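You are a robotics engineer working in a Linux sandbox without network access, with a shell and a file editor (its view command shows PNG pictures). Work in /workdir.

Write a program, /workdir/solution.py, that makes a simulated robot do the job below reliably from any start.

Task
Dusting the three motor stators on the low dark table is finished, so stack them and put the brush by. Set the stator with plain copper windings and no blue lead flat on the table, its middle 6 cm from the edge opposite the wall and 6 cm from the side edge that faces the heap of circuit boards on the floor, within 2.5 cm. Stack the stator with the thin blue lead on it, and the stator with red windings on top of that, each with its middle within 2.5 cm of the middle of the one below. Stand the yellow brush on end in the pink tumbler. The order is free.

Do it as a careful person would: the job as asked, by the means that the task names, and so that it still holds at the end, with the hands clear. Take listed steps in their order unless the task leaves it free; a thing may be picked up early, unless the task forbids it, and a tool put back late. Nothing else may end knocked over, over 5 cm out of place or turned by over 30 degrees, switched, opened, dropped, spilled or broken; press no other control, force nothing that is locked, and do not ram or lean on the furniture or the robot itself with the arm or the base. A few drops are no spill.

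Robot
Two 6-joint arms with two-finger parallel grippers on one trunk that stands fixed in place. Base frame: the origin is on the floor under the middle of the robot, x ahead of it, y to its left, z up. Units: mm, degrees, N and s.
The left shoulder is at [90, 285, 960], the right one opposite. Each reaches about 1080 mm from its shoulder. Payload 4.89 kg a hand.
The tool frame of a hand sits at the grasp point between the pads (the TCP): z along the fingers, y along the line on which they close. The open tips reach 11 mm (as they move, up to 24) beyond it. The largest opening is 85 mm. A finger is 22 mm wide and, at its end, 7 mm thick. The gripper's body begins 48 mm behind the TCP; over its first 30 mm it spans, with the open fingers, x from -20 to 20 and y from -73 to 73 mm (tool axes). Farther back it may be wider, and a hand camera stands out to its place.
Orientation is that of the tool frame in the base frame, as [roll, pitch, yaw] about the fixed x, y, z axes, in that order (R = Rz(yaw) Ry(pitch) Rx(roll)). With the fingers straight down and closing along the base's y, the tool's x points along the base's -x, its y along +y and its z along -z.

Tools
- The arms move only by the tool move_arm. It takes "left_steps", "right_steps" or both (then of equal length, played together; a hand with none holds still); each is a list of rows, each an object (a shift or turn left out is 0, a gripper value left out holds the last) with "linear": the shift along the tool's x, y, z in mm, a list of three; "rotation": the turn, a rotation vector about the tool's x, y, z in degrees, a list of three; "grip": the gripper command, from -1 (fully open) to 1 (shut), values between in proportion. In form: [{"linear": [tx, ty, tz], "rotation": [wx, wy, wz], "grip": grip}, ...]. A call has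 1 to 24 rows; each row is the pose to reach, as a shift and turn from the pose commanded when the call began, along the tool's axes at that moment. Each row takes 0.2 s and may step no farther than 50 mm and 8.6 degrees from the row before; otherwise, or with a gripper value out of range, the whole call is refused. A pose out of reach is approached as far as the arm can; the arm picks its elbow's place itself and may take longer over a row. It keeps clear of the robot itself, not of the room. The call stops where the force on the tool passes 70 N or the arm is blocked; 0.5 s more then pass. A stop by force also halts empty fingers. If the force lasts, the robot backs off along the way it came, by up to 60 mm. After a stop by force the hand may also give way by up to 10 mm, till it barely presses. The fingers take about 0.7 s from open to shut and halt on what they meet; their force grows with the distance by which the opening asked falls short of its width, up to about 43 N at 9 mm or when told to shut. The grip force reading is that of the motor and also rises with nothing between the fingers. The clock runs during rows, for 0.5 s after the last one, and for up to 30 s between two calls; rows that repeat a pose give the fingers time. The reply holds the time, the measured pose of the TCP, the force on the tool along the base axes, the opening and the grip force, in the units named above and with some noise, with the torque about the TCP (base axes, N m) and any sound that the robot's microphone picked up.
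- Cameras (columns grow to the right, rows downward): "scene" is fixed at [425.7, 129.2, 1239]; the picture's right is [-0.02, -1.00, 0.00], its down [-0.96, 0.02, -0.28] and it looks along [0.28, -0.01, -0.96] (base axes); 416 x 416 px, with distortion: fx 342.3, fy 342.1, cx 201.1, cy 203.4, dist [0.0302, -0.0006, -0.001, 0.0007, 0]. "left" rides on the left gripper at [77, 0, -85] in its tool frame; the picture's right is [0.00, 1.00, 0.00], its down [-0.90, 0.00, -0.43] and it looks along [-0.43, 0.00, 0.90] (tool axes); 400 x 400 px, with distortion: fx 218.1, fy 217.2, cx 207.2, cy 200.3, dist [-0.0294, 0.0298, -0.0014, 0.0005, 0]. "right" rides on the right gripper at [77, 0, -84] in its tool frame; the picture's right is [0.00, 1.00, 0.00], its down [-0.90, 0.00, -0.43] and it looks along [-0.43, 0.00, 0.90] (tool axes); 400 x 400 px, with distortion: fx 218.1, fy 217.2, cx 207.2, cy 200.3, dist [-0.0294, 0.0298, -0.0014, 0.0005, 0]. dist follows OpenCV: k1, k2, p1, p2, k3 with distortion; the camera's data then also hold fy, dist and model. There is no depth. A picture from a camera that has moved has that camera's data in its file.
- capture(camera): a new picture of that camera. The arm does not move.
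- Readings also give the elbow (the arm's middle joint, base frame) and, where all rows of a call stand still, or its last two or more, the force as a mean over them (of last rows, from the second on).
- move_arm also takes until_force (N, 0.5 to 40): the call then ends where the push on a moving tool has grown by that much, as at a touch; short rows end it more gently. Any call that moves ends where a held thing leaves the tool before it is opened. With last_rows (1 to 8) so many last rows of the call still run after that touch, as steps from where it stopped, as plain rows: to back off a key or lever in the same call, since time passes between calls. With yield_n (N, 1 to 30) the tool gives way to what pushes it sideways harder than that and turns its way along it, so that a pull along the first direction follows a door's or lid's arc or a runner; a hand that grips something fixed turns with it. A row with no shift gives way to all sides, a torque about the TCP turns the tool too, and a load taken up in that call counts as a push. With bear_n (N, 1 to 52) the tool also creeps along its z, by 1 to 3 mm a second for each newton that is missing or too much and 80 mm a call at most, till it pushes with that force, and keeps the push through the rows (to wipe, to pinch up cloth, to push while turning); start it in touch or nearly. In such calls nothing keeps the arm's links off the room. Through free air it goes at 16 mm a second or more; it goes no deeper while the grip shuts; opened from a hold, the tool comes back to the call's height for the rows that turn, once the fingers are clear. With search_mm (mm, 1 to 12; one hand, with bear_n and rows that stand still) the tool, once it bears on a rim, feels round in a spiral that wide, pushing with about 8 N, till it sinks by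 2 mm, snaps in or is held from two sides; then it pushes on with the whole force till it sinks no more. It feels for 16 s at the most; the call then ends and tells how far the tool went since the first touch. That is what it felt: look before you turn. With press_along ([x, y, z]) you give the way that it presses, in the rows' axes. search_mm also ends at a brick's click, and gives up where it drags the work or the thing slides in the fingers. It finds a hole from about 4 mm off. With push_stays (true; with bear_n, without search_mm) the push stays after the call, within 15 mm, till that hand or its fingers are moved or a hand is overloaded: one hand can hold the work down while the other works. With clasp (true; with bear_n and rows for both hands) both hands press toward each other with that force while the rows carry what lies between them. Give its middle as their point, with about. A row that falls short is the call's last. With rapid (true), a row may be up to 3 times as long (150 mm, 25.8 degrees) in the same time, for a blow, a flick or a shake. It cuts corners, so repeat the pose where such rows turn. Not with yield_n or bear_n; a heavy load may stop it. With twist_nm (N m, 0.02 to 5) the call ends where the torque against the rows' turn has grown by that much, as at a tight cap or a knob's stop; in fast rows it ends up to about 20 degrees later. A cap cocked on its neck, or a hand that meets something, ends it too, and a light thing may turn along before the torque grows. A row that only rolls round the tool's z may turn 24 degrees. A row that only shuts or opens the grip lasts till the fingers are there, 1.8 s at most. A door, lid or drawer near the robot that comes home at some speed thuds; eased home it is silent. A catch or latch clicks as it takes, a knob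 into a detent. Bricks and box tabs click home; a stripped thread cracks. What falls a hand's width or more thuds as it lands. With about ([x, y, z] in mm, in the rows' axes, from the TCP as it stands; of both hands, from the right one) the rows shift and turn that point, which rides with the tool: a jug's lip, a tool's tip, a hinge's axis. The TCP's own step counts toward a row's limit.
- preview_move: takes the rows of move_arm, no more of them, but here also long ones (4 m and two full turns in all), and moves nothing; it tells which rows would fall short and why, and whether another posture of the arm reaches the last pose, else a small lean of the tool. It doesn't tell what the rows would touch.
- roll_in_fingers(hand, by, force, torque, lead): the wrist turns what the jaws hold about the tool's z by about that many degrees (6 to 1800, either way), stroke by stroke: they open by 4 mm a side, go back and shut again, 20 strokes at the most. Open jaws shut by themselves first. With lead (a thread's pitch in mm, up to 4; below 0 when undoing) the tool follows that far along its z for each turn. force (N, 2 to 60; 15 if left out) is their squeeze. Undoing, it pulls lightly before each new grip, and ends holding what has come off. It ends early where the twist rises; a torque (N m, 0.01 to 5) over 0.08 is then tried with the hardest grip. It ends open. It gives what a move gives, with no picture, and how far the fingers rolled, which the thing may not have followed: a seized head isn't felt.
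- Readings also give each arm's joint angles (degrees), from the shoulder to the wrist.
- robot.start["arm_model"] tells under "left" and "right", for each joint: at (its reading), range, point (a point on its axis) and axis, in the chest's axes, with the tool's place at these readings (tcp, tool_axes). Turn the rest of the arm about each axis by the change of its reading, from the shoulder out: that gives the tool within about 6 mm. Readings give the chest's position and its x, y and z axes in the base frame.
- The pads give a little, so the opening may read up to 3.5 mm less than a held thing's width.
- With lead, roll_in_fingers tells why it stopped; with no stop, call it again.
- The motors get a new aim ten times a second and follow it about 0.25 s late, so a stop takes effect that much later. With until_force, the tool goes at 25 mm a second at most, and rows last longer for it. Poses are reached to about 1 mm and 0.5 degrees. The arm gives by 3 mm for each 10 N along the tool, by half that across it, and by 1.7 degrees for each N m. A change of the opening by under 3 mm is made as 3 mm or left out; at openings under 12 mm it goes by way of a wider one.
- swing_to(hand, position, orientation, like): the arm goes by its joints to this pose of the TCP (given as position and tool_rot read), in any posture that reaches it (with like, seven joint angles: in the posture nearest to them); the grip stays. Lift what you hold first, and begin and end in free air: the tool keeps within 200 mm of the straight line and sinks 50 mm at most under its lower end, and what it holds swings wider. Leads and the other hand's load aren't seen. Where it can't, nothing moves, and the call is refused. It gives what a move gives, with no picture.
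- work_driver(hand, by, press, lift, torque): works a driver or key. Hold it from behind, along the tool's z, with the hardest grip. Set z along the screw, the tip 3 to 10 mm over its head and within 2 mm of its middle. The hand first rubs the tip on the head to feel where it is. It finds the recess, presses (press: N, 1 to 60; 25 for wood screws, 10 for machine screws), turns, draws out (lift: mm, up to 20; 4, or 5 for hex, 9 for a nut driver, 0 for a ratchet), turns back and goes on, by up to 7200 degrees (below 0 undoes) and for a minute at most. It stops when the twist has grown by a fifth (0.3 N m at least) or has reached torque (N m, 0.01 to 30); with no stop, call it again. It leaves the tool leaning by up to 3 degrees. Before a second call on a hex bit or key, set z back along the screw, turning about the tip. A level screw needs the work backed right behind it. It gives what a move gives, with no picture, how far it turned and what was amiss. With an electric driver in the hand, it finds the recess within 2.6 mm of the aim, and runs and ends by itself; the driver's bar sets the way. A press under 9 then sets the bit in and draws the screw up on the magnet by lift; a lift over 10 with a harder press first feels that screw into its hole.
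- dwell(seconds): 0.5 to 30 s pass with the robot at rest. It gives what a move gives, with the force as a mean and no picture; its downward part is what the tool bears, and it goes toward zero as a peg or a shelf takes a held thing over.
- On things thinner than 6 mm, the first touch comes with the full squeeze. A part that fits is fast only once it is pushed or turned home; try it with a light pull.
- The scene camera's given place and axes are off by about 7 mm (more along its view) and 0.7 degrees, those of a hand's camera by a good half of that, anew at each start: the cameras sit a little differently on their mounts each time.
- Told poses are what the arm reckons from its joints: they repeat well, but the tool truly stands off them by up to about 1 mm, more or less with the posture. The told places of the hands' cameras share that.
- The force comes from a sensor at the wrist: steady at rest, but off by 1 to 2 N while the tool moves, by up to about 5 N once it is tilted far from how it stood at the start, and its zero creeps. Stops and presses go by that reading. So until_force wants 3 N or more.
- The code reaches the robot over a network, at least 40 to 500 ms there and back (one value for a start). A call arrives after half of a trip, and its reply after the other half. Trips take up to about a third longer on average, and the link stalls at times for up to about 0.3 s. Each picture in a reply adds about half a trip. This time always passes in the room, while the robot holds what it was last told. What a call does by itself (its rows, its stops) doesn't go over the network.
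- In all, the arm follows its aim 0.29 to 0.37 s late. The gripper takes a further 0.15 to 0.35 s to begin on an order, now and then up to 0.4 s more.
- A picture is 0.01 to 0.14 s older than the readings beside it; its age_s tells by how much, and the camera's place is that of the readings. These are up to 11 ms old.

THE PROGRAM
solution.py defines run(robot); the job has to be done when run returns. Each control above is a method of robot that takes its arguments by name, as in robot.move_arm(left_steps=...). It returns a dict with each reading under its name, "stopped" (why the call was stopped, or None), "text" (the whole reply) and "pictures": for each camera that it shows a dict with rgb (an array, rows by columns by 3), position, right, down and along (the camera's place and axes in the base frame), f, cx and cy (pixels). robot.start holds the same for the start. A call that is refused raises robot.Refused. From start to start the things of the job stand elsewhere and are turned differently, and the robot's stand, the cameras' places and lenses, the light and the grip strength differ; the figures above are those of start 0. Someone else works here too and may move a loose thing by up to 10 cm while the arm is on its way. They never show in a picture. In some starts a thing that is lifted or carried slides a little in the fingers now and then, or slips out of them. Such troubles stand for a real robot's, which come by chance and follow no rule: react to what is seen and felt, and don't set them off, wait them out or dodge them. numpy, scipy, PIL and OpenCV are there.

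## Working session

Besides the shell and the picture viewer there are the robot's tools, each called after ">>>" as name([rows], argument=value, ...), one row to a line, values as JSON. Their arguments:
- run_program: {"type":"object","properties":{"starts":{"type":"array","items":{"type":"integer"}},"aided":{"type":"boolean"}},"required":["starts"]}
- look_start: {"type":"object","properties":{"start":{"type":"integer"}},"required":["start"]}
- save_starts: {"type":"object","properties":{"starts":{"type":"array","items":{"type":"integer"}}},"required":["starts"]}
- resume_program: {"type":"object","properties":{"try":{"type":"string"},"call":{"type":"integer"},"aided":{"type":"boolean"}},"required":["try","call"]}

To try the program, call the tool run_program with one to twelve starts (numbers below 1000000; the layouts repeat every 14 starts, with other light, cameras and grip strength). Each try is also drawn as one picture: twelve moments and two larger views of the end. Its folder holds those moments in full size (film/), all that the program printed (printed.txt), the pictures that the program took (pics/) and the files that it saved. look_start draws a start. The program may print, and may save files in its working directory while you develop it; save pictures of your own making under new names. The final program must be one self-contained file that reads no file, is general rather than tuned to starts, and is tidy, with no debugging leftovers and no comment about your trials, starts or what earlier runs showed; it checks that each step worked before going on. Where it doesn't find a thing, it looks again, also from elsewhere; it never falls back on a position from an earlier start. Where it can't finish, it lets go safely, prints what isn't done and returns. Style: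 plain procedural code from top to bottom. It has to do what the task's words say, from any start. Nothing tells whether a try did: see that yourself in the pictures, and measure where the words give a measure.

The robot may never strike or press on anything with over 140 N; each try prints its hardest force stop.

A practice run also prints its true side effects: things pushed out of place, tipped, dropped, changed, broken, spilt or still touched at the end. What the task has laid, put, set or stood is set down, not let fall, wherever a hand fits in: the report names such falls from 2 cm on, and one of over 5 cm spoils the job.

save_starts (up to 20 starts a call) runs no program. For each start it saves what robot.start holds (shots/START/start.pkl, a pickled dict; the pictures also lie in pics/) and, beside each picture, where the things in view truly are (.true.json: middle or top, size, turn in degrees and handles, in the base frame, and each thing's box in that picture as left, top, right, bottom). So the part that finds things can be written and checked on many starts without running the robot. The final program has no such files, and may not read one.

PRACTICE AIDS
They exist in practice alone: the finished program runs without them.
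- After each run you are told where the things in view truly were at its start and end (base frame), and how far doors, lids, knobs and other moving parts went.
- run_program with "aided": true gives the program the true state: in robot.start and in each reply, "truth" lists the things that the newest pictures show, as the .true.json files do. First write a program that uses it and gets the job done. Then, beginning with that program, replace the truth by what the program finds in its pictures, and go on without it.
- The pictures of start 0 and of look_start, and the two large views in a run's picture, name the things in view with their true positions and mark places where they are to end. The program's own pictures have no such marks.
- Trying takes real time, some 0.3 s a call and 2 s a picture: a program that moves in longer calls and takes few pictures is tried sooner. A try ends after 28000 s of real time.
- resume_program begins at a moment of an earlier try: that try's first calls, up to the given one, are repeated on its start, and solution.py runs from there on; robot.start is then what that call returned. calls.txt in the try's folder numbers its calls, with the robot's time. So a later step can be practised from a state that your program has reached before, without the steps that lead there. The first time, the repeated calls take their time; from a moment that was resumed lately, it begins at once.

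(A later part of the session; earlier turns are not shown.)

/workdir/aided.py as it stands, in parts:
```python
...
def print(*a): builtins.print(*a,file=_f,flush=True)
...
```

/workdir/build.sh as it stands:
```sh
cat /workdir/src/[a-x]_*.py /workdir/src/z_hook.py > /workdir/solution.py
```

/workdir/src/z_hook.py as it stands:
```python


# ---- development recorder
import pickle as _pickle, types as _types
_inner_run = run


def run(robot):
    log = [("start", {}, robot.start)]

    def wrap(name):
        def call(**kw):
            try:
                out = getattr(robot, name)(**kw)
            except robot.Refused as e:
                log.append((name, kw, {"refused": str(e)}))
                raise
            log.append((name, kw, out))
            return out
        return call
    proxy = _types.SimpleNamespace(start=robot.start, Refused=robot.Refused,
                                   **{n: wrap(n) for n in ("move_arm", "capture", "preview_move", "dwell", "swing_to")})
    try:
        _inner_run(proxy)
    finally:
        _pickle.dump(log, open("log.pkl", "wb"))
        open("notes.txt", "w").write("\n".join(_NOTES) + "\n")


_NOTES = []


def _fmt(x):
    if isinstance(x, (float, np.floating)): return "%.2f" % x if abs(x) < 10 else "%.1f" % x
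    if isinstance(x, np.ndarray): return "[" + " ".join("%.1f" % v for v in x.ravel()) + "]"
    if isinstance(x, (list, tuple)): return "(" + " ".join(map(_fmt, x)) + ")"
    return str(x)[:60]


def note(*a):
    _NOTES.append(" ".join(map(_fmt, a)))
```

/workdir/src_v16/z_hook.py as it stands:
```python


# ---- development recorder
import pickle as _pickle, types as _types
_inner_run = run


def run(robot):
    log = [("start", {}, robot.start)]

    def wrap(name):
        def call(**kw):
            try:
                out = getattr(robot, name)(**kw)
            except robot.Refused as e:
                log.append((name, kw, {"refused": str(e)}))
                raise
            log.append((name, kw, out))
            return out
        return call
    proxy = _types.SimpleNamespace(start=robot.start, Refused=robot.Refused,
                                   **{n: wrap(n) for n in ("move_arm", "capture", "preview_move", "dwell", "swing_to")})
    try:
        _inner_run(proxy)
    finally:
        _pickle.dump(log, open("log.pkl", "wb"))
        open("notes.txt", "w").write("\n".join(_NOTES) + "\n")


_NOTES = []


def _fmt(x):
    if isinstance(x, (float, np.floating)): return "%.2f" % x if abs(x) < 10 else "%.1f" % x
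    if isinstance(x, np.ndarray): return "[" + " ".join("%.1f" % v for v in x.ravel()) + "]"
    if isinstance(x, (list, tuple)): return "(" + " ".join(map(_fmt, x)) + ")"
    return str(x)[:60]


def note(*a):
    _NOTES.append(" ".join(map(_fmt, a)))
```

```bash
    move(job, hand, (p + np.clip(TRAVEL_HEIGHT - p[2], 0, 70) * UP, R), step=20)

E
cat > src/c_pic.py <<'E'

# ---------------------------------------------------------------- pictures

def project(pic, points):
    """The pixels at which a picture shows points in the room."""
    d = (np.asarray(points, float) - pic["at"]) @ pic["axes"]
    depth = np.maximum(d[..., 2], 1.0)
    x, y = np.clip(d[..., 0] / depth, -3, 3), np.clip(d[..., 1] / depth, -3, 3)
    k1, k2, p1, p2, k3 = pic["dist"]
    r2 = np.minimum(x * x + y * y, 3.0)
    g = 1 + r2 * (k1 + r2 * (k2 + r2 * k3))
    u = pic["f"] * (x * g + 2 * p1 * x * y + p2 * (r2 + 2 * x * x)) + pic["cx"]
    v = pic["fy"] * (y * g + p1 * (r2 + 2 * y * y) + 2 * p2 * x * y) + pic["cy"]
    return np.stack([u, v], -1).astype(np.float32)


def sight_lines(pic, pixels):
    """Unit rays through the pixels, in the camera's own axes."""
    lens = np.array([[pic["f"], 0, pic["cx"]], [0, pic["fy"], pic["cy"]], [0, 0, 1]])
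    flat = cv2.undistortPoints(np.array(pixels, float).reshape(-1, 1, 2), lens, np.array(pic["dist"], float))[:, 0]
    rays = np.column_stack([flat, np.ones(len(flat))])
    return rays / np.linalg.norm(rays, axis=1, keepdims=True)


def sample(pic, layer, points):
    """A layer of the picture at a two-dimensional array of points in the room."""
    pixels = project(pic, points)
    return cv2.remap(pic[layer], pixels[..., 0], pixels[..., 1], cv2.INTER_LINEAR)


def blend(pics, layer, points):
    """The layer's mean over the pictures that show each point, and how many do."""
    seen = [sample(pic, "seen", points) for pic in pics]
    total = sum(sample(pic, layer, points) * weight for pic, weight in zip(pics, seen))
    return total / np.maximum(sum(seen), 0.01), sum(seen)


def mean_at(pics, layer, points, unseen=0.0):
    """The layer's mean over all points and pictures; where none of them is in sight, the value unseen."""
    value, count = blend(pics, layer, points)
    return float((value * count).sum() + unseen) / float(count.sum() + 1)


def blur(image, sigma):
    return cv2.GaussianBlur(image, (0, 0), sigma)


def shrink(mask, size):
    return cv2.erode(mask, np.ones((size, size), np.uint8))


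def place_camera(pic, mount):
    """Put the camera's told place and axes right by the shift and turn (tool axes) that it has on its mount."""
    told = np.array([pic["right"], pic["down"], pic["along"]], float).T
    tool = pic["tool"][1]
    return dict(pic, at=pic["position"] + tool @ mount[:3], axes=turn_by(tool @ np.radians(mount[3:])) @ told)


def prepare(job, camera, raw):
    """A picture with its camera's place, its logarithm and a mask of what the gripper leaves in sight."""
    tool = pose_of(job, camera) if camera in SIDE else (np.zeros(3), np.eye(3))
    pic = place_camera(dict(raw, tool=tool), job["mount"].get(camera, np.zeros(6)))
    pic["log"] = np.log(raw["rgb"].astype(np.float32) + 8)
    seen = np.ones(raw["rgb"].shape[:2], np.uint8)
    if camera in SIDE:
        for part in gripper_parts(gap_of(job, camera)):
            corners = project(pic, tool[0] + part @ tool[1].T).astype(np.int32)
            cv2.fillConvexPoly(seen, cv2.convexHull(corners), 0)
    pic["seen"] = cv2.erode(seen, np.ones((5, 5), np.uint8), borderValue=0).astype(np.float32)
    return pic


def table_colour(pics, table):
    grid = plane_grid(table["centre"], table["yaw"], TABLE_SIDE / 2 - 10, 5)
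    return np.median(np.concatenate([sample(pic, "log", grid)[sample(pic, "seen", grid) > 0.9] for pic in pics]), 0)


def add_colours(pic, reference):
    """The picture with layers that tell how much each pixel looks like a material, against the table's colour."""
    log = pic["log"] - reference
    light, red, amber = log.mean(2), blur(log[..., 0] - log[..., 1], 0.6), blur(log[..., 1] - log[..., 2], 0.6)
    return dict(pic, light=light, red=red, amber=amber,
                copper=ramp(red, 0.08, 0.18) * ramp(amber, 0.03, 0.1) * ramp(amber - red, 0.4, 0.25),
                yellow=ramp(amber - red, 0.3, 0.55) * ramp(red, -0.2, -0.1),
                brush=ramp(amber - red, 0.14, 0.3) * ramp(red, -0.25, -0.15),
                blue=ramp(amber, -0.2, -0.35),
                green=ramp(red, -0.3, -0.45) * ramp(amber, -0.1, 0.0),
                pink=ramp(np.hypot(red - 0.02, amber), 0.1, 0.05) * ramp(light, -0.7, -0.3),
                unlike=np.maximum(ramp(np.hypot(red + 0.02, amber), 0.08, 0.14), ramp(np.abs(light - 0.1), 0.4, 0.6)))


def capture(job, hand):
    pic = prepare(job, hand, job["robot"].capture(camera=hand)["pictures"][hand])
    return add_colours(pic, job["colour"][hand]) if hand in job["colour"] else pic


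# ---------------------------------------------------------------- the table and the cameras' mounts

def fit_table(pics, centre, yaws, span, cell):
    """The square of the table's size, within span of the centre, with a dark inside and the clearest four edges."""
    side, fits = int(round(TABLE_SIDE / cell)), []
    inner = slice(side // 2, -side // 2)
    for yaw in yaws:
        grid = plane_grid(centre, yaw, TABLE_SIDE / 2 + span, cell)
        across, along, dark, count = 0, 0, 0, 0.3
        for pic in pics:
            seen, image = shrink(sample(pic, "seen", grid), 7), sample(pic, "log", grid)
            light = image.mean(2, keepdims=True)
            image = blur(cv2.medianBlur(light + 3 * (image - light), 5), 1.0)
            gx, gy = (np.linalg.norm(np.gradient(image, axis=a), axis=2) for a in (0, 1))
            across = across + seen * np.tanh(np.maximum(gx - 2 * gy, 0) * 6)
            along = along + seen * np.tanh(np.maximum(gy - 2 * gx, 0) * 6)
            dark = dark + seen * (light[..., 0] < np.log(125))
            count = count + seen
        across = np.sqrt(np.abs(cv2.blur(across / count, (side, 1))[:, inner]))
        along = np.sqrt(np.abs(cv2.blur(along / count, (1, side))[inner]))
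        dark = cv2.blur(dark / count, (side, side))[inner, inner]
        score = (across[side:] + across[:-side] + along[:, side:] + along[:, :-side]) / 4 + 0.5 * dark
        i, j = np.unravel_index(score.argmax(), score.shape)
        fits.append({"score": score[i, j], "yaw": yaw, "centre": grid[inner, inner][i, j]})
    return max(fits, key=lambda fit: fit["score"])


def shared_features(pics):
    """For each two pictures, the rays to the features that both show."""
    sift, features, pairs = cv2.SIFT_create(contrastThreshold=0.02), {}, []
    for i, pic in enumerate(pics):
        grey = np.uint8(np.clip((pic["log"].mean(2) - 2.5) * 82, 0, 255))
        points, marks = sift.detectAndCompute(grey, shrink(np.uint8(pic["seen"]), 15))
        if len(points) > 9:
            features[i] = sight_lines(pic, cv2.KeyPoint_convert(points) - 0.25), marks
    for i, j in itertools.combinations(features, 2):
        matches = cv2.BFMatcher().knnMatch(features[i][1], features[j][1], k=2)
        good = [m for m, second in matches if m.distance < 0.75 * second.distance]
        pairs.append((i, features[i][0][[m.queryIdx for m in good]], j, features[j][0][[m.trainIdx for m in good]]))
    return pairs


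def ray_misses(a, rays_a, b, rays_b):
    """By how many pixels matched rays of two cameras miss each other."""
    rays_a, rays_b, base = rays_a @ a["axes"].T, rays_b @ b["axes"].T, unit(b["at"] - a["at"])
    across_a, across_b = np.cross(base, rays_a), np.cross(base, rays_b)
    return a["f"] * (across_a * rays_b).sum(1) / np.sqrt((across_a ** 2 + across_b ** 2).sum(1) + 1e-9)


def mounted(pics, x, depth):
    """The pictures with the camera shifted by x[:2] and by depth along the tool's axes, and turned by x[2:]."""
    return [place_camera(pic, np.insert(x, 2, depth)) for pic in pics]


def mount_misses(x, depth, pics, pairs, tolerance):
    """What speaks against a mount: the rays that miss each other, and its distance from the told one."""
    cameras = mounted(pics, x, depth)
    misses = [np.tanh(ray_misses(cameras[i], a, cameras[j], b) / tolerance) for i, a, j, b in pairs]
    return np.concatenate(misses + [x / (8, 8, 1, 1, 1)])


def calibrate(pics, table):
    """How a hand's camera sits on its mount, and the table as that camera then sees it.

    Rays to shared features have to meet, and the table's outline has to come out at its size.
    """
    pairs, x, depth = shared_features(pics), np.zeros(5), 0.0
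    coarse_to_fine = ((5.0, range(-16, 17, 4), (-3, -1.5, 0, 1.5, 3)),
                      (2.0, range(-4, 5, 2), (-0.7, 0, 0.7)),
                      (0.8, (-1, 0, 1), (-0.3, 0, 0.3)))
    for tolerance, shifts, turns in coarse_to_fine:
        x = least_squares(mount_misses, x, args=(depth, pics, pairs, tolerance)).x
        yaws = table["yaw"] + np.array(turns)
        fits = [fit_table(mounted(pics, x, depth + shift), table["centre"], yaws, 50, 2) for shift in shifts]
        best = np.argmax([fit["score"] for fit in fits])
        table, depth = fits[best], depth + shifts[best]
    return np.insert(x, 2, depth), table


def heap_side(pics, table):
    """1 if the green circuit boards lie on the floor to the table's left, -1 if to its right, 0 if none are seen."""
    green = {}
    for side in (1, -1):
        floor = at_height(table["centre"] + side * 550 * heading(table["yaw"] + 90), 20)
        green[side] = blend(pics, "green", plane_grid(floor, table["yaw"], 330, 10))[0].mean()
    return max(green, key=green.get) if abs(green[1] - green[-1]) > 0.005 else 0


def clutter_map(pics, table):
    """The points of the table, on a grid of 2 mm, that look unlike the bare top in every picture."""
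    grid = plane_grid(table["centre"] + 10 * UP, table["yaw"], TABLE_SIDE / 2, 2)
    unlike = np.min([np.maximum(sample(pic, "unlike", grid), 1 - sample(pic, "seen", grid)) for pic in pics], 0)
    return grid[cv2.morphologyEx(unlike, cv2.MORPH_OPEN, np.ones((2, 2), np.uint8)) > 0.5]

E
cat > src/d_find.py <<'E'

# ---------------------------------------------------------------- finding the stators

def climb(score, start, step):
    """The nearby maximum of a score, and its value."""
    options = {"initial_simplex": np.vstack([start, start + step * np.eye(len(start))]), "xatol": 0.2, "fatol": 1e-3}
    result = minimize(lambda x: -score(x), start, method="Nelder-Mead", options=options)
    return result.x, -result.fun


def ring_kernel(inner, outer, cell, half):
    """A filter that takes the mean between two radii."""
    radius = np.linalg.norm(plane_grid(np.zeros(3), 0, half, cell), axis=2)
    ring = np.float32((radius >= inner) & (radius <= outer))
    return ring / ring.sum()


def ring_score(pics, centre, radius):
    """How well a level ring of windings with this outer radius fits the pictures."""
    return (mean_at(pics, "copper", circles(centre, radius - np.arange(1, 9, 2)))
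            - mean_at(pics, "copper", circles(centre, radius + np.arange(1, 9, 2)), 0.5))


def find_rings(pics, centre, half, heights):
    """Centres of the rings of windings that the pictures agree on, the clearest first."""
    inside, outside = ring_kernel(16, 26, 3, 42), ring_kernel(33, 42, 3, 42)
    needed, scores = min(len(pics), 2), []
    for z in heights:
        copper, count = blend(pics, "copper", plane_grid(at_height(centre, z), 0, half + 42, 3))
        agreed = copper ** 2 * ramp(count, needed - 1, needed)
        scores.append((cv2.filter2D(agreed, -1, inside) - cv2.filter2D(copper, -1, outside))[14:-14, 14:-14])
    scores, grid, rings = np.array(scores), plane_grid(centre, 0, half, 3), []
    while scores.max() > 0.3 and len(rings) < 8:
        k, i, j = np.unravel_index(scores.argmax(), scores.shape)
        rings.append(at_height(grid[i, j], heights[k]))
        scores[:, apart(grid, grid[i, j]) < 45] = 0
    return rings


def mismatch(ring, kind):
    """How unlike a stator of this kind a ring is: by its size, its hue and the blue lead beside it."""
    size = (ring["radius"] - STATORS[kind]["radius"]) / 1.5
    hue = (ring["redness"] - STATORS[kind]["redness"]) / 0.04
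    return size ** 2 + hue ** 2 - (3 * ramp(ring["blueness"], 0.0005, 0.003) if kind == "blue" else 0)


def find_stators(pics, table):
    """The stators whose upper windings are in sight, by kind. A stator's foot is the height of its underside."""
    rings = []
    for guess in find_rings(pics, table["centre"], TABLE_SIDE / 2, TABLE_HEIGHT + np.arange(26, 150, 6)):
        x, score = climb(lambda x: ring_score(pics, x[:3], x[3]), np.append(guess, 28.0), 3.0)
        centre, radius = x[:3], x[3]
        if score > 0.4 and 23 < radius < 35 and all(apart(centre, ring["centre"]) > 40 for ring in rings):
            band, round_about = circles(centre, (17, 20, 23)), circles(centre + 3 * UP, np.arange(30, 56, 3), 90)
            rings.append({"centre": centre, "radius": radius, "score": score,
                          "redness": mean_at(pics, "red", band) - mean_at(pics, "amber", band),
                          "blueness": blend(pics, "blue", round_about)[0].mean()})
    rings = sorted(rings, key=lambda ring: -ring["score"])[:len(STATORS)]
    kinds = min(itertools.permutations(STATORS, len(rings)), key=lambda kinds: sum(map(mismatch, rings, kinds)))
    return {kind: dict(ring, kind=kind, foot=max(ring["centre"][2] - STATORS[kind]["ring"], TABLE_HEIGHT))
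            for ring, kind in zip(rings, kinds)}


def follow_ring(pic, kind, expected, half):
    """The ring of a stator near where it is expected, at the expected height; None if none is there."""
    z, radius = expected[2], STATORS[kind]["radius"]
    guesses = find_rings([pic], expected, half, [z])
    if not guesses:
        return None
    x, score = climb(lambda x: ring_score([pic], at_height(x, z), radius), guesses[0][:2], 3.0)
    return at_height(x, z) if score > 0.4 else None


def slide_ring(pic, kind, start, shifts):
    """Which of the shifts from start puts a held stator's ring where the picture shows it, and how well it fits."""
    scores = [ring_score([pic], start + shift, STATORS[kind]["radius"]) for shift in shifts]
    return shifts[np.argmax(scores)], max(scores)


def fit_core(pics, centre, reach):
    """The yaw of the core's flats and how sure it is, from the four dark bolt holes that lie reach from its middle."""
    cell = 0.75
    grid, holes, count = plane_grid(centre, 0, 64 * cell, cell), 0, 0.01
    for pic in pics:
        light, seen = blur(sample(pic, "light", grid), 1.7), shrink(sample(pic, "seen", grid), 9)
        around = [np.roll(light, np.rint(4.6 * heading(a)[:2]).astype(int), (0, 1)) for a in range(0, 360, 45)]
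        spot = np.minimum.reduce([around[k] + around[k + 4] for k in range(4)]) / 2 - light
        bare = 1 - blur(sample(pic, "copper", grid), 1.5)
        holes, count = holes + seen * bare * np.tanh(np.maximum(spot, 0) * 6), count + seen
    holes, fits = np.sqrt(blur(holes / count, 1.0) + 0.01), {}
    for yaw in range(0, 90, 2):
        corners = np.rint(64 + reach / cell * heading(yaw + 45 + np.arange(4) * 90)[:, :2]).astype(int)
        fits[yaw] = np.mean([holes[i - 7:i + 8, j - 7:j + 8] for i, j in corners], 0).max()
    best = max(fits, key=fits.get)
    return best, fits[best] - max(fit for yaw, fit in fits.items() if abs((yaw - best + 45) % 90 - 45) > 16)


# ---------------------------------------------------------------- finding the tumbler and the brush

def find_tumbler(pics, centre, half):
    """The middle of the tumbler's rim at the height of centre, and its score: a round edge about a pink inside."""
    cell, margin = 2, 21
    grid = plane_grid(centre, 0, half + margin * cell, cell)
    edges, pink, count = 0, 0, 0.3
    for pic in pics:
        seen, slope = shrink(sample(pic, "seen", grid) * (1 - sample(pic, "brush", grid)), 3), 0
        for layer, weight in (("light", 1), ("red", 9), ("amber", 9)):
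            gx, gy = np.gradient(blur(sample(pic, layer, grid), 1 / cell), cell)
            slope = slope + weight * (gx + 1j * gy) ** 2
        edges = edges + seen * slope / (np.abs(slope) + 0.02 ** 2)
        pink, count = pink + seen * sample(pic, "pink", grid), count + seen
    offsets = plane_grid(np.zeros(3), 0, margin * cell, cell)
    rim = ring_kernel(TUMBLER_RADIUS - 3.5, TUMBLER_RADIUS + 1.5, cell, margin * cell)
    rim = rim * np.exp(2j * np.arctan2(offsets[..., 1], offsets[..., 0]))
    inside = ring_kernel(0, TUMBLER_RADIUS - 5, cell, margin * cell)
    roundness = sum(cv2.filter2D(part(edges / count), -1, part(rim)) for part in (np.real, np.imag))
    pinkness = ramp(cv2.filter2D(pink, -1, inside) / cv2.filter2D(count, -1, inside), 0.1, 0.4)
    score = (roundness * pinkness)[margin:-margin, margin:-margin]
    i, j = np.unravel_index(score.argmax(), score.shape)
    return grid[i + margin, j + margin], score[i, j]


def brush_line(x):
    """The tail and the long axis of a brush that lies with its middle at x[:3], the yaw x[3] and the rise x[4]."""
    along = heading(x[3]) * np.cos(np.radians(x[4])) + UP * np.sin(np.radians(x[4]))
    return x[:3] - along * BRUSH_LENGTH / 2, along


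def brush_strips(x, lies, stations, shares, extras):
    """Lines of points along a lying brush, each off its axis by a share of its half width and an extra distance."""
    tail, along = brush_line(x)
    across = np.outer(shares, np.interp(stations, *BRUSH_OUTLINES[lies])) + np.reshape(extras, (-1, 1))
    return tail + stations[:, None] * along + across[..., None] * heading(x[3] + 90)


def brush_score(pics, x, lies):
    """How well the outline of a lying brush, and the ends of its yellow part, fit the pictures."""
    whole, middle = np.arange(18.0, BRUSH_LENGTH, 3), (-0.7, 0, 0.7)
    inside = mean_at(pics, "brush", brush_strips(x, lies, whole, (-1, 0, 1), (1.5, 0, -1.5)))
    beside = mean_at(pics, "brush", brush_strips(x, lies, whole, (-1, -1, 1, 1), (-5, -2, 2, 5)))
    beyond = mean_at(pics, "brush", brush_strips(x, lies, BRUSH_LENGTH + np.arange(2.0, 9, 3), middle, 0))
    yellow = mean_at(pics, "yellow", brush_strips(x, lies, np.r_[17:32, 113:128], middle, 0))
    not_yellow = mean_at(pics, "yellow", brush_strips(x, lies, np.r_[1:16, 129:144], middle, 0))
    return (2 * (inside - 0.9 * beside - 0.1 * beyond) + (yellow - not_yellow)) / 3


def find_lying_brush(pics, table):
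    """The best fit of the brush to the yellow patches on the table, on other things or across the tumbler."""
    fits = [{"score": 0.0}]
    for height in (7, 35, TUMBLER_HEIGHT + 5):
        grid = plane_grid(table["centre"] + height * UP, table["yaw"], TABLE_SIDE / 2 + 100, 2)
        yellow, count = blend(pics, "yellow", grid)
        _, labels, stats, _ = cv2.connectedComponentsWithStats(np.uint8((yellow > 0.55) & (count > 1.5)))
        areas = stats[:, cv2.CC_STAT_AREA]
        for label in [k for k in np.argsort(-areas)[1:3] if areas[k] > 100]:
            middle = grid[labels == label].mean(0)
            yaw = bearing(np.linalg.svd(grid[labels == label] - middle, full_matrices=False)[2][0])
            for way, lies in itertools.product((yaw, yaw + 180), BRUSH_OUTLINES):
                x, score = climb(lambda x: brush_score(pics, x, lies), np.append(middle, (way, 0)), 5.0)
                fits.append({"x": x, "lies": lies, "score": score})
    return max(fits, key=lambda fit: fit["score"])


def find_standing_brush(pics, rim):
    """The top of the line out of the tumbler's mouth that looks most like the brush's handle, and its score."""
    places = plane_grid(np.zeros(3), 0, 30, 3).reshape(-1, 3)
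    places = places[np.linalg.norm(places, axis=1) <= 30]
    lines = rim + np.array([np.vstack([places * (1 + spread * rise) for spread in (0, 0.008, 0.016)]) + rise * UP
                            for rise in range(6, 40, 4)])
    shown, count = blend(pics, "brush", lines)
    scores = (shown ** 2 * ramp(count, 1, 2)).mean(0)
    return lines[-1, scores >= 0.9 * scores.max()].mean(0), scores.max()


def held_line(held):
    """The held brush's tail and long axis in the tool frame.

    held is where it is gripped, from the tail; how far that is beyond the TCP; and its angle from the tool's z.
    """
    along = rot("y", held[2]) @ UP
    return held[1] * UP - held[0] * along, along


def held_misses(held, expected, eye, seen):
    """What speaks against a way of holding the brush: the angles at which its marks are seen, and the expected way."""
    tail, along = held_line(held)
    marks = tail + np.outer((16, 130, BRUSH_LENGTH), along) + 4 * np.cross((0, 1, 0), along) - eye
    angles = np.degrees(np.arctan2(marks[:, 0], marks[:, 2]))
    return np.append((angles - seen) / (0.7, 0.5, 0.8), (held - expected) / (6, 2.5, 20))


def fit_held_brush(pic, expected):
    """How the brush sits in the fingers, from both ends of its yellow part and its tip; None if that is unclear."""
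    p, R = pic["tool"]
    eye, angles, ends = (pic["at"] - p) @ R, np.arange(-65, 20, 0.2), {}
    fan = np.array([(eye[0], y, eye[2]) + 110 * heading(angles)[:, [1, 2, 0]] for y in range(-6, 7, 3)])
    for layer in ("brush", "yellow"):
        total = np.cumsum(np.median(sample(pic, layer, p + fan @ R.T), 0) - 0.4)
        first, last = divmod(np.triu(total - total[:, None]).argmax(), len(total))
        ends[layer] = angles[first], angles[last]
    seen = ends["brush"][0], ends["yellow"][1], ends["brush"][1]
    fit = least_squares(held_misses, expected, args=(expected, eye, seen))
    note("held", fit.x, fit.cost)
    return fit.x if fit.cost < 12 else None


def bristles_hidden(pic, held):
    """Whether the held brush's handle is in sight but not its head, as when it stands in the tumbler."""
    (p, R), (tail, along) = pic["tool"], held_line(held)
    line = p + (tail + np.outer(np.arange(BRUSH_LENGTH), along)) @ R.T
    shown = sample(pic, "brush", line[None])[0]
    note("hidden", shown[30:55].mean(), shown[110:150].mean())
    return shown[30:55].mean() > 0.3 > shown[110:150].mean()

E
cat > src/e_look.py <<'E'

# ---------------------------------------------------------------- looking round

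def viewpoint(job, hand, eye, target, yaw):
    """A pose that shows the target clear of the fingers, from the eye or as near it as the arm and the wall allow."""
    points, back = hand_points(FULL_GAP), unit(at_height(shoulder(hand), eye[2]) - eye)
    for pull in range(0, 600, 10):
        place = eye + pull * back
        R = turn_by(swing(-UP, unit(target - place))) @ downward(yaw, -12)
        pose = place - R @ CAMERA_ON_TOOL, R
        if slack(hand, pose) > 20 and clearance(job, pose, points, []) > 25:
            break
    return pose


def survey(job, hand, centre, skew=0.0):
    """Pictures of the table from all round and, to tell how the camera sits, two from side by side."""
    take_turn(job, hand)
    ahead = facing(hand, centre)
    around = [(yaw, -115 * heading(yaw) + 410 * UP) for yaw in ahead + skew + np.array([-125, -45, 45, 125])]
    abreast = [(ahead, side * 130 * heading(ahead + 90) - 60 * heading(ahead) + 320 * UP) for side in (1, -1)]
    views = around[:2] + abreast + around[2:]
    if posture(hand, pose_of(job, hand))[2] < 0:
        views.reverse()
    pics = []
    for yaw, eye in views:
        target = at_height(centre + 0.45 * eye, centre[2])
        travel(job, hand, viewpoint(job, hand, centre + eye, target, yaw), FULL_GAP)
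        pics.append(capture(job, hand))
    return pics


def locate_table(job):
    """Find the table roughly within the arms' reach: in the first pictures, or else in those of both hands."""
    middle_of_reach, yaws = np.array([700.0, 0.0, TABLE_HEIGHT]), range(-20, 21, 4)
    pics = [prepare(job, camera, raw) for camera, raw in job["robot"].start["pictures"].items()]
    job["table"] = fit_table(pics, middle_of_reach, yaws, 400, 5)
    if job["table"]["score"] <= 0.75:
        over = job["table"]["centre"] + 100 * UP
        pics = survey(job, "right", over) + survey(job, "left", over)
        job["table"] = fit_table(pics, middle_of_reach, yaws, 400, 5)


def set_up_camera(job, hand):
    """Measure a hand camera's mount and colour cast, and the table. Returns its pictures, or None without a table."""
    for skew in (0, 20, -20):
        pics = survey(job, hand, job["table"]["centre"], skew)
        mount, table = calibrate(pics, job["table"])
        if table["score"] > 0.85:
            job["table"], job["mount"][hand], job["colour"][hand] = table, mount, table_colour(pics, table)
            return [add_colours(place_camera(pic, mount), job["colour"][hand]) for pic in pics]
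    return None


def find_goal(job, pics):
    """Where the stack goes: in the table's corner away from the wall and toward the heap. None without a heap."""
    table, side = job["table"], heap_side(pics, job["table"])
    for hand in SIDE:
        side = side or heap_side(survey(job, hand, table["centre"] + 100 * UP, 20), table)
    corner = side * heading(table["yaw"] + 90) - heading(table["yaw"])
    return table["centre"] + (TABLE_SIDE / 2 - FROM_EDGES) * corner if side else None


def read_scene(job, pics):
    """What the pictures of a survey show; None stands for a thing that they don't."""
    table = job["table"]
    rim, rim_score = find_tumbler(pics, table["centre"] + TUMBLER_HEIGHT * UP, TABLE_SIDE / 2)
    standing, standing_score = find_standing_brush(pics, rim)
    lying = find_lying_brush(pics, table)
    note("scene", rim, rim_score, standing_score, lying.get("x", np.zeros(5)), lying["score"], lying.get("lies"), [(k, s["centre"], s["radius"], s["score"], s["redness"], s["blueness"] * 100) for k, s in find_stators(pics, table).items()], standing)
    return {"stators": find_stators(pics, table),
            "clutter": clutter_map(pics, table),
            "rim": rim if rim_score > 0.35 else None,
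            "standing brush": standing if rim_score > 0.35 and standing_score > 0.7 else None,
            "lying brush": lying if lying["score"] > 0.55 else None}


def inspect_stator(job, stator):
    """Look at a stator from close by for its exact place, the yaw of its flats and its lead. None if it has gone."""
    size, centre, pics = STATORS[stator["kind"]], stator["centre"], []
    hand = "left" if slack("left", (centre + 160 * UP, downward(facing("left", centre)))) > -20 else "right"
    take_turn(job, hand)
    for turn in (60, -60, 0):
        side = facing(hand, centre) + turn
        travel(job, hand, viewpoint(job, hand, centre - 50 * heading(side) + 220 * UP, centre, side))
        pics.append(capture(job, hand))
        if len(pics) < 2:
            continue
        centre, score = climb(lambda x: ring_score(pics, x, size["radius"]), stator["centre"], 3.0)
        if score < 0.45:
            return None
        foot = centre[2] - size["ring"]
        foot = foot if foot > TABLE_HEIGHT + 9 else TABLE_HEIGHT
        yaw, sureness = fit_core(pics, at_height(centre, foot + size["core"]), size["bolts"])
        note("inspect", stator["kind"], centre, score, foot, yaw, sureness)
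        if sureness > 0.1:
            break
    round_about = circles(centre + 6 * UP, np.arange(30, 58, 2), 120)
    lead = round_about[(blend(pics, "blue", round_about)[0] > 0.3) & (stator["kind"] == "blue")]
    return dict(stator, centre=at_height(centre, foot + size["ring"]), foot=foot, yaw=yaw, lead=lead)

E
cat > src/f_plan.py <<'E'

# ---------------------------------------------------------------- planning

def obstacles(scene, but=()):
    """The tall things as upright cylinders (x, y, radius, top), without the stators at the places given."""
    things = []
    for kind, stator in scene["stators"].items():
        if all(apart(stator["centre"], place) > 30 for place in but):
            things.append((*stator["centre"][:2], STATOR_CORNER, stator["foot"] + STATORS[kind]["top"]))
    if scene["rim"] is not None:
        things.append((*scene["rim"][:2], TUMBLER_RADIUS, scene["rim"][2]))
    if scene["standing brush"] is not None:
        things.append((*scene["standing brush"][:2], 20, TABLE_HEIGHT + BRUSH_LENGTH))
    return things


def highest(things):
    return max([top for *_, top in things], default=TABLE_HEIGHT)


def nearest(things, place):
    """The level distance from a place to the nearest of the things."""
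    return min([apart(place, thing) - thing[2] for thing in things], default=TABLE_SIDE)


def cheapest_first(plans):
    return sorted(plans, key=lambda plan: plan["cost"])


def stretch_cost(hand, pose):
    return 400 * ramp(slack(hand, pose), 20, -20) ** 2


def strain(job, hand, pose, points, things):
    """A pose's cost: 0 with room and reach to spare, 100 where either runs out, BLOCKED with a thing in the way."""
    room = clearance(job, pose, points, things)
    return 200 * ramp(room, 14, -14) + stretch_cost(hand, pose) + (BLOCKED if room < -8 else 0)


def times_failed(job, pose):
    return sum(np.linalg.norm(p - pose[0]) < 8 and abs(R[:, 1] @ pose[1][:, 1]) > 0.9 for p, R in job["failed grasps"])


def under_fingers(points, pose, inner, gap):
    """How many of the points lie where the fingers come down, from inner outward on both sides."""
    local = np.abs((points - pose[0]) @ rot("z", bearing(pose[1][:, 1])))
    return np.sum((local[:, 1] < 15) & (local[:, 0] > inner) & (local[:, 0] < gap / 2 + 14))


def stator_grasps(job, scene, stator):
    """Ways to take a stator by two flats of its core, with their costs."""
    width, foot = STATORS[stator["kind"]]["width"], at_height(stator["centre"], stator["foot"])
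    things, grasps = obstacles(scene, [foot]), []
    clutter = scene["clutter"] if stator["foot"] < TABLE_HEIGHT + 20 else np.zeros((0, 3))
    for spare in (22, 14):
        gap = width + spare
        points = hand_points(gap)
        for quarter, lean, offset in itertools.product(range(4), (0, -12, -24), (0, -9, 9)):
            yaw = stator["yaw"] + 90 * quarter
            pose = foot + STATOR_GRIP * UP + offset * heading(yaw), downward(yaw, lean)
            cost = (0.5 * abs(lean) + 2 * abs(offset) + 2 * (22 - spare) + 50 * times_failed(job, pose)
                    + 130 * ramp(under_fingers(stator["lead"], pose, width / 2, gap), 0, 4)
                    + 1.5 * under_fingers(clutter, pose, width / 2 + 6, gap))
            for hand in SIDE:
                grasps.append({"hand": hand, "pose": pose, "gap": gap, "points": points,
                               "cost": cost + strain(job, hand, pose, points, things) + 5 * (hand == "right")})
    return cheapest_first(grasps)


def stator_placings(job, grasp, foot, target, things):
    """Ways to set a gripped stator down at the target. On a stack it stops aside first, to show the one below."""
    (p, R), hand, plans = grasp["pose"], grasp["hand"], []
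    for turn in range(-180, 180, 15):
        down, aside = (target + rot("z", turn) @ (p - foot), rot("z", turn) @ R), np.zeros(3)
        cost = grasp["cost"] + 0.08 * abs(turn) + strain(job, hand, down, grasp["points"], things)
        if target[2] > TABLE_HEIGHT + 20:
            aside = 86 * heading(bearing(down[1][:, 1]) - 90)
            cost += (60 * ramp(from_edges(job, target + aside), 120, 0)
                     + 20 * ramp(nearest(things, target + aside), 60, 30)
                     + stretch_cost(hand, (down[0] + aside, down[1])))
        plans.append(dict(grasp, cost=cost, down=down, aside=aside))
    return plans


def plan_transfer(job, scene, stator, target):
    """The best grasp, and the lowest clear way, for setting a stator's underside down at the target; or None."""
    foot = at_height(stator["centre"], stator["foot"])
    things, plans = obstacles(scene, [foot, target]), []
    for grasp in stator_grasps(job, scene, stator)[:40]:
        plans += stator_placings(job, grasp, foot, target, things)
    for plan in cheapest_first(plans)[:30]:
        hand, (p, R), (q, Q) = plan["hand"], plan["pose"], plan["down"]
        load = np.vstack([plan["points"], (circles(foot, [STATOR_CORNER], 16)[0] - p) @ R])
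        for height in max(foot[2] + 18, TABLE_HEIGHT + 45) + np.arange(0, 150, 10):
            lifted, beside = (p + (height - foot[2]) * UP, R), (q + plan["aside"] + (height - target[2]) * UP, Q)
            if all(clearance(job, pose, load, things) > 6 for pose in route(hand, lifted, [beside], 15, 15)):
                break
        ways = [(p + 150 * UP, R), (p, R), lifted, beside, (q - 6 * UP, Q)]
        if plan["cost"] < BLOCKED and in_reach(job, hand, ways):
            note("plan", plan["hand"], plan["cost"], p, Rotation.from_matrix(R).as_euler("xyz", degrees=True), plan["gap"], beside[0], height, bearing(Q[:, 1]) - 90)
            return dict(plan, lifted=lifted, beside=beside)
    return None


def free_spot(job, scene, stator):
    """A bare place near a stator where it is out of the way."""
    clutter, centre = scene["clutter"], stator["centre"]
    clutter = clutter[(apart(clutter, centre) > 48) & (from_edges(job, clutter) > 15)]
    vacated = [centre] if stator["foot"] < TABLE_HEIGHT + 20 else []
    things = obstacles(scene, vacated) + [(*job["goal"][:2], STATOR_CORNER + 10, TABLE_HEIGHT)]
    spots, costs = plane_grid(job["table"]["centre"], job["table"]["yaw"], TABLE_SIDE / 2 - 50, 10).reshape(-1, 3), []
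    for spot in spots:
        room = nearest(things, spot)
        costs.append(3 * np.sum(apart(clutter, spot) < 50) + 4 * max(75 - room, 0) + 20 * max(55 - room, 0)
                     + max(70 - from_edges(job, spot), 0) + 0.1 * apart(spot, centre))
    return spots[np.argmin(costs)]


def upright_pose(held, tip, azimuth, tilt):
    """The pose that holds the brush with its bristles' end at tip and its tail tilted toward the azimuth."""
    tail, along = held_line(held)
    R = downward(azimuth, held[2] - tilt)
    return tip - R @ (tail + BRUSH_LENGTH * along), R


def plan_insertion(job, scene, hand, held, rim):
    """The best way to stand the held brush in the tumbler: two poses to look from, one over it and one down in it."""
    points, things = hand_points(BRUSH_GAP), obstacles(dict(scene, rim=None))
    top, plans = highest(obstacles(scene)) + 25, []
    for turn, tilt in itertools.product(range(-45, 46, 15), (8, 14, 2, -6, -14)):
        azimuth = facing(hand, rim) + turn
        floor = at_height(rim, TABLE_HEIGHT + 4) - 0.8 * tilt * heading(azimuth)
        looks = [at_height(rim, top) - 120 * heading(azimuth + side) for side in (33, -33)]
        poses = [upright_pose(held, tip, azimuth, tilt) for tip in looks + [at_height(floor, top), floor]]
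        cost = (max(strain(job, hand, pose, points, things) for pose in poses)
                + 0.2 * abs(turn) + abs(tilt - 8) - 0.1 * min(slack(hand, poses[3]), 60))
        plans.append({"cost": cost, "looks": poses[:2], "over": poses[2], "down": poses[3],
                      "azimuth": azimuth, "tilt": tilt})
    return cheapest_first(plans)[0]


def brush_grasps(job, scene):
    """Ways to take the brush by its handle, as deep in the fingers as the table allows, with their costs."""
    x, things, grasps = scene["lying brush"]["x"].copy(), obstacles(scene), []
    if x[2] < TABLE_HEIGHT + 13 and abs(x[4]) < 5 and scene["lying brush"]["lies"] == "flat":
        x[2], x[4] = TABLE_HEIGHT + 5, 0
    tail, along = brush_line(x)
    points, shut = hand_points(BRUSH_GAP), np.vstack(gripper_parts(BRUSH_WIDTH + 3))
    for lean in range(20, 70, 5):
        R = downward(x[3], lean + x[4], 180)
        for depth in range(7, 34):
            pose = tail + BRUSH_GRIP * along - depth * R[:, 2], R
            corners = pose[0] + shut @ R.T
            if not np.any((corners[:, 2] < TABLE_HEIGHT + 1) & (from_edges(job, corners) > -6)):
                break
        held = np.array([BRUSH_GRIP, depth, 90.0 - lean])
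        for hand in SIDE:
            plan = plan_insertion(job, scene, hand, held, scene["rim"])
            cost = (strain(job, hand, pose, points, things) + 0.7 * abs(lean - 38) + 3 * depth
                    + 5 * (hand == "right") + 30 * times_failed(job, pose))
            grasps.append(dict(plan, hand=hand, pose=pose, held=held, brush=x, cost=plan["cost"] + cost))
    return cheapest_first(grasps)


def plan_brush(job, scene):
    """The best grasp on the brush, and the poses that bring it in over the table and upright; or None."""
    top, over_stators = highest(obstacles(scene)) + 25, highest(obstacles(dict(scene, rim=None))) + 35
    for plan in brush_grasps(job, scene):
        p, R = plan["pose"]
        middle = (p + scene["rim"] + 2 * job["table"]["centre"]) / 4
        inward = unit(at_height(middle, p[2]) - p) * ramp(from_edges(job, p), 40, 0)
        low = max(over_stators, p[2] + 60)
        lifts = [p + 12 * UP, at_height(p + 50 * inward, low), at_height((p + middle) / 2, max(top, low))]
        upright = upright_pose(plan["held"], at_height(middle, top), plan["azimuth"], plan["tilt"])
        ways = [(lift, R) for lift in lifts] + [upright]
        whole = [(p + 100 * UP, R), (p, R), *ways, plan["over"], plan["down"]]
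        if plan["cost"] < 300 and in_reach(job, plan["hand"], whole):
            note("brush plan", plan["hand"], plan["cost"], plan["held"], plan["azimuth"], plan["tilt"])
            return dict(plan, ways=ways)
    return None

E
cat > src/g_do.py <<'E'

# ---------------------------------------------------------------- handling the stators

def grasp_stator(job, stator, plan):
    """Grip a stator that is still where it was seen. Returns its ring's place in the tool frame, or None."""
    hand, (p, R) = plan["hand"], plan["pose"]
    kind, centre, size = stator["kind"], stator["centre"], STATORS[stator["kind"]]
    if travel(job, hand, (p + (size["top"] + 5) * UP, R), plan["gap"]):
        return None
    seen = follow_ring(capture(job, hand), kind, centre, 18)
    note("hover", None if seen is None else seen - centre)
    if seen is None or apart(seen, centre) > 10 or abs((seen - centre) @ R[:, 1]) > 5:
        return None
    if not move(job, hand, (p, R), step=5, until_force=6):
        set_gap(job, hand, size["width"] - 14)
        along_pads = np.outer(range(-14, 15), np.cross(UP, R[:, 1]))
        shift, fit = slide_ring(capture(job, hand), kind, centre, along_pads)
        note("around", shift, fit)
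        if holds(job, hand, size["width"]) and fit > 0.3:
            return R.T @ (centre + shift - p)
    job["failed grasps"].append(plan["pose"])
    let_go(job, hand, plan["gap"])
    return None


def sag_in_fingers(pic, kind, gripped):
    """How far the held stator has slid down since it was gripped."""
    p, R = pic["tool"]
    shift, fit = slide_ring(pic, kind, p + R @ gripped, np.outer(range(31), -UP))
    note("slide", gripped, shift, fit)
    return -shift[2] if fit > 0.3 else 0.0


def carry_stator(job, kind, plan, gripped, target, below):
    """Bring the held stator over the target, or back if the one below has gone.

    Returns the pose that sets it down, or None if it is lost or the arm is stopped.
    """
    hand, width, (p, R) = plan["hand"], STATORS[kind]["width"], plan["down"]
    if not carry(job, hand, width, [plan["lifted"]]):
        return None
    sag = sag_in_fingers(capture(job, hand), kind, gripped)
    ways = [plan["lifted"], plan["beside"]] if sag > 3 else [plan["beside"]]
    if below and plan["beside"][0][2] < p[2] + 22:
        ways.append((at_height(plan["beside"][0], p[2] + 22), R))
    if not carry(job, hand, width, ways, sag):
        return None
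    pic = capture(job, hand)
    sag = sag_in_fingers(pic, kind, gripped)
    if below:
        expected = target + (STATORS[below]["ring"] - STATORS[below]["seat"]) * UP
        seen = follow_ring(pic, below, expected, 24)
        note("below", None if seen is None else seen - expected)
        if seen is None:
            back = carry(job, hand, width, [plan["beside"], plan["lifted"]], sag)
            return (plan["pose"][0] + sag * UP, plan["pose"][1]) if back else None
        p = p + seen - expected
    here = pose_of(job, hand)[0]
    height = max(here[2], p[2] + sag + 18)
    places = [here, p] if height > here[2] + 3 else [p]
    if not carry(job, hand, width, [(at_height(place, height), R) for place in places]):
        return None
    return p + sag * UP, R


def transfer(job, scene, kind, target, below=None):
    """Move a stator so that its underside rests at the target. What came of it is for the next survey to tell."""
    stator = inspect_stator(job, scene["stators"][kind])
    plan = plan_transfer(job, scene, stator, target) if stator else None
    gripped = grasp_stator(job, stator, plan) if plan else None
    if gripped is None:
        return
    hand = plan["hand"]
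    down = carry_stator(job, kind, plan, gripped, target, below)
    if down and height_of(job, hand) > down[0][2] + 24:
        move(job, hand, (down[0] + 18 * UP, down[1]), step=5, until_force=5)
    if holds(job, hand, STATORS[kind]["width"]):
        lower(job, hand, down[0][2] if down else 0, TABLE_HEIGHT + STATOR_GRIP - 8, 5)
    note("down", down and down[0], pose_of(job, hand)[0], job["reading"]["stopped"])
    let_go(job, hand, plan["gap"])


# ---------------------------------------------------------------- handling the brush

def grasp_brush(job, plan, lies):
    """Grip the handle of a brush that is still where it was seen. Returns whether it is in the fingers."""
    hand, (p, R), x = plan["hand"], plan["pose"], plan["brush"]
    if travel(job, hand, (p + 45 * UP, R), BRUSH_GAP):
        return False
    pic = capture(job, hand)
    shift, score = climb(lambda d: brush_score([pic], x + (d[0], d[1], 0, d[2], 0), lies), np.zeros(3), 3.0)
    note("brush hover", shift, score)
    if score < 0.45 or np.abs(shift).max() > 9:
        return False
    stopped = move(job, hand, (p, R), step=4, until_force=4)
    if not stopped or height_of(job, hand) < p[2] + 4:
        set_gap(job, hand, 0)
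        if holds(job, hand, BRUSH_WIDTH):
            return True
    job["failed grasps"].append(plan["pose"])
    let_go(job, hand, BRUSH_GAP)
    return False


def lower_brush(job, hand, plan, held):
    """Bring the brush over the tumbler and down to its floor. If it doesn't get there, lift it and return False."""
    p, R = plan["down"]
    lowest = TABLE_HEIGHT + TUMBLER_HEIGHT + 2 - (np.vstack(gripper_parts(BRUSH_WIDTH)) @ R[2]).min()
    if not carry(job, hand, BRUSH_WIDTH, [plan["over"]]):
        return False
    move(job, hand, (at_height(p, max(p[2] + 14, lowest)), R), step=5, until_force=3)
    lower(job, hand, p[2], max(p[2] - 12, lowest), 3)
    note("in", p, pose_of(job, hand)[0], lowest, job["reading"]["stopped"])
    if height_of(job, hand) < p[2] + 45 and bristles_hidden(capture(job, hand), held):
        return True
    move(job, hand, plan["over"], step=20)
    return False


def insert_brush(job, scene, hand, held):
    """Check where the tumbler stands and how the brush sits in the fingers, then stand it on the tumbler's floor."""
    rim = scene["rim"]
    for attempt in range(6):
        plan = plan_insertion(job, scene, hand, held, rim)
        if plan["cost"] > 200 or not carry(job, hand, BRUSH_WIDTH, [plan["looks"][attempt % 2]]):
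            return False
        pic = capture(job, hand)
        fitted = fit_held_brush(pic, held)
        held = held if fitted is None else fitted
        seen, score = find_tumbler([pic], rim, 130)
        note("look", seen - rim, score, plan["azimuth"], plan["tilt"], plan["cost"])
        if score > 0.25 and apart(seen, rim) > 10:
            rim = seen
        elif score > 0.25 and fitted is not None:
            plan = plan_insertion(job, scene, hand, held, rim)
            if plan["cost"] < 200 and lower_brush(job, hand, plan, held):
                return True
    return False


def stand_brush(job, scene):
    """Stand the brush in the tumbler, or lay it back. What came of it is for the next survey to tell."""
    plan = plan_brush(job, scene)
    if not plan or not grasp_brush(job, plan, scene["lying brush"]["lies"]):
        return
    hand, way_back = plan["hand"], []
    for way in plan["ways"]:
        if not carry(job, hand, BRUSH_WIDTH, [way]):
            break
        way_back.insert(0, way)
    if len(way_back) == len(plan["ways"]) and insert_brush(job, scene, hand, plan["held"]):
        set_gap(job, hand, BRUSH_GAP)
        p, R = pose_of(job, hand)
        move(job, hand, (p - 80 * R[:, 2], R), step=20)
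        return
    if holds(job, hand, BRUSH_WIDTH) and carry(job, hand, BRUSH_WIDTH, way_back):
        lower(job, hand, plan["pose"][0][2], plan["pose"][0][2], 3)
    let_go(job, hand, BRUSH_GAP)


# ---------------------------------------------------------------- the job

def stack_height(kinds):
    return TABLE_HEIGHT + sum(STATORS[kind]["seat"] for kind in kinds)


def stack_so_far(job, scene):
    """The stators that stand as they should, from the bottom up. Those under the top one are known by its height."""
    kinds, stators = list(STATORS), scene["stators"]
    for level, kind in enumerate(kinds):
        under = kinds[:level]
        if (kind in stators and not any(other in stators for other in under)
                and abs(stators[kind]["foot"] - stack_height(under)) < 12
                and apart(stators[kind]["centre"], job["goal"]) < 12 + 3 * level):
            return under + [kind]
    return []


def stack_next(job, scene, stack):
    """Make the next move toward the stack. False if the stator that it takes is not in sight."""
    stators, kind = scene["stators"], list(STATORS)[len(stack)]
    if stack and kind in stators:
        transfer(job, scene, kind, at_height(stators[stack[-1]]["centre"], stack_height(stack)), stack[-1])
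        return True
    for other, stator in stators.items():
        on_another = stator["foot"] > TABLE_HEIGHT + 28
        near_goal = not stack and other != kind and apart(stator["centre"], job["goal"]) < 95
        if other not in stack and (on_another or near_goal):
            transfer(job, scene, other, free_spot(job, scene, stator))
            return True
    if kind in stators:
        transfer(job, scene, kind, job["goal"])
    return kind in stators


def do_job(job):
    """Look, make the next move, look again; after a miss, from elsewhere. Keeps job["undone"] up to date."""
    locate_table(job)
    right_pics = set_up_camera(job, "right")
    pics = set_up_camera(job, "left") if right_pics else None
    job["goal"] = find_goal(job, right_pics + pics) if pics else None
    if job["goal"] is None:
        job["undone"].append("the table, or the heap of circuit boards beside it, was not found")
        return
    misses, brush_tries = 0, 0
    for moves in range(MOST_MOVES + 1):
        scene = read_scene(job, pics)
        stack = stack_so_far(job, scene)
        job["undone"] = [f"the {kind} stator is not in its place in the stack" for kind in STATORS if kind not in stack]
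        if scene["standing brush"] is None:
            job["undone"].append("the brush does not stand in the tumbler")
        if not job["undone"] or moves == MOST_MOVES or misses > 3:
            return
        brush_due = scene["standing brush"] is None and brush_tries < 6
        if brush_due and scene["lying brush"] is not None and scene["rim"] is not None:
            stand_brush(job, scene)
            misses, brush_tries = 0, brush_tries + 1
        elif brush_due and not misses and not stack:
            misses += 1
        elif len(stack) < len(STATORS) and stack_next(job, scene, stack):
            misses = 0
        else:
            misses += 1
        pics = survey(job, "right" if misses % 2 else "left", job["table"]["centre"], (0, 0, 20, -20, 10)[misses])


def run(robot):
    job = {"robot": robot, "reading": robot.start, "mount": {}, "colour": {}, "failed grasps": [],
           "undone": ["the stators are not stacked", "the brush does not stand in the tumbler"]}
    try:
        do_job(job)
    except Exception as error:
        job["undone"].append(f"the job was broken off ({error!r})")
    for hand in SIDE:
        if job["reading"][hand + "_finger_force"] > 15:
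            lower(job, hand, 0, TABLE_HEIGHT + 15, 4)
            let_go(job, hand, min(gap_of(job, hand) + 24, FULL_GAP))
        park(job, hand)
    for line in job["undone"]:
        print("Not done:", line)
E
cat > final.sh <<'E'
cat /workdir/src/[a-x]_*.py | grep -v '^ *note(' > /workdir/solution.py
E
sh final.sh; wc -l solution.py; awk 'length>120{print FILENAME": "FNR": "length}' solution.py; grep -n "note" solution.py; python3 -c "import solution"
export OMP_NUM_THREADS=1; (python3 rerun.py runs/016_start11[2-6] ) > /tmp/a.txt 2>&1 & (python3 rerun.py runs/016_start11[7-9] runs/016_start12* runs/016_start111 > /tmp/b.txt 2>&1); wait; cat /tmp/a.txt /tmp/b.txt
```

```text
1213 solution.py
runs/016_start112 ok 4
runs/016_start113 ok 4
runs/016_start114 ok 4
runs/016_start115 ok 4
runs/016_start116 ok 6
runs/016_start117 ok 5
runs/016_start118 ok 4
runs/016_start119 ok 5
runs/016_start120 ok 4
runs/016_start121 ok 4
runs/016_start125 ok 5
runs/016_start111 diverged (60, 'rows', 19, 22) 1
```

```bash
cd /workdir && python3 - <<'E'
import ast,builtins
src=open('solution.py').read(); t=ast.parse(src)
defs={n.name for n in t.body if isinstance(n,ast.FunctionDef)}|{x.id for n in t.body if isinstance(n,ast.Assign) for x in n.targets}
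imports={a.asname or a.name for n in t.body if isinstance(n,(ast.Import,ast.ImportFrom)) for a in n.names}
used={n.id for n in ast.walk(t) if isinstance(n,ast.Name) and isinstance(n.ctx,ast.Load)}
print('unused',(defs|imports)-used)
for f in t.body:
    if isinstance(f,ast.FunctionDef):
        st={n.id for n in ast.walk(f) if isinstance(n,ast.Name) and isinstance(n.ctx,ast.Store)}|{n.arg for n in ast.walk(f) if isinstance(n,ast.arg)}|{n.name for n in ast.walk(f) if isinstance(n,ast.ExceptHandler)}
        ld={n.id for n in ast.walk(f) if isinstance(n,ast.Name) and isinstance(n.ctx,ast.Load)}
        u=ld-st-defs-imports-set(dir(builtins)); w=st-ld-{'_',None}; sh=st&defs
        if u or w or sh: print(f.name,'undefined',u,'unused',w,'shadows',sh)
E
cp src/hook_plain.txt src/z_hook.py; cat >> src/z_hook.py <<'E'


_rec_run = run
def run(robot):
    g = globals()
    T = {t["name"]: t for t in robot.start["truth"]}
    cop = T["copper stator"]["middle"]; tab = T["low table"]["middle"]
    mode = {(639, 125): "A", (632, 16): "B", (645, -7): "C", (619, -70): "D"}.get((round(cop[0]), round(cop[1])), "N")
    note("mode", mode)
    def nth(name, ns, fn, cond=lambda *a: True):
        old, c = g[name], [0]
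        def new(*a, **k):
            if cond(*a):
                c[0] += 1
                if c[0] in ns:
                    note("FORCED", name, c[0]); return fn(old, *a, **k)
            return old(*a, **k)
        g[name] = new
    def boom(*a, **k): raise ValueError("forced")
    if mode == "A":
        nth("fit_table", [1], lambda old, *a: dict(old(*a), score=0.5))
        nth("heap_side", [1], lambda old, *a: 0)
        nth("find_lying_brush", [1], lambda old, *a: {"score": 0.0})
        nth("insert_brush", [1], lambda old, *a: False)
        nth("follow_ring", [1], lambda old, *a: None, lambda pic, kind, e, half: half == 24)
    if mode == "B":
        nth("sag_in_fingers", [4], boom)
    if mode == "C":
        nth("calibrate", [1], lambda old, *a: (old(*a)[0], dict(old(*a)[1], score=0.5)))
        nth("bristles_hidden", [1], lambda old, *a: False)
        nth("fit_held_brush", [1], lambda old, *a: None)
        nth("read_scene", [3, 4, 5], lambda old, *a: dict(old(*a), stators={}))
    if mode == "D":
        nth("find_lying_brush", range(100), lambda old, *a: {"score": 0.0})
    _rec_run(robot)
E
sh build.sh
```

```text
unused {'run'}
```

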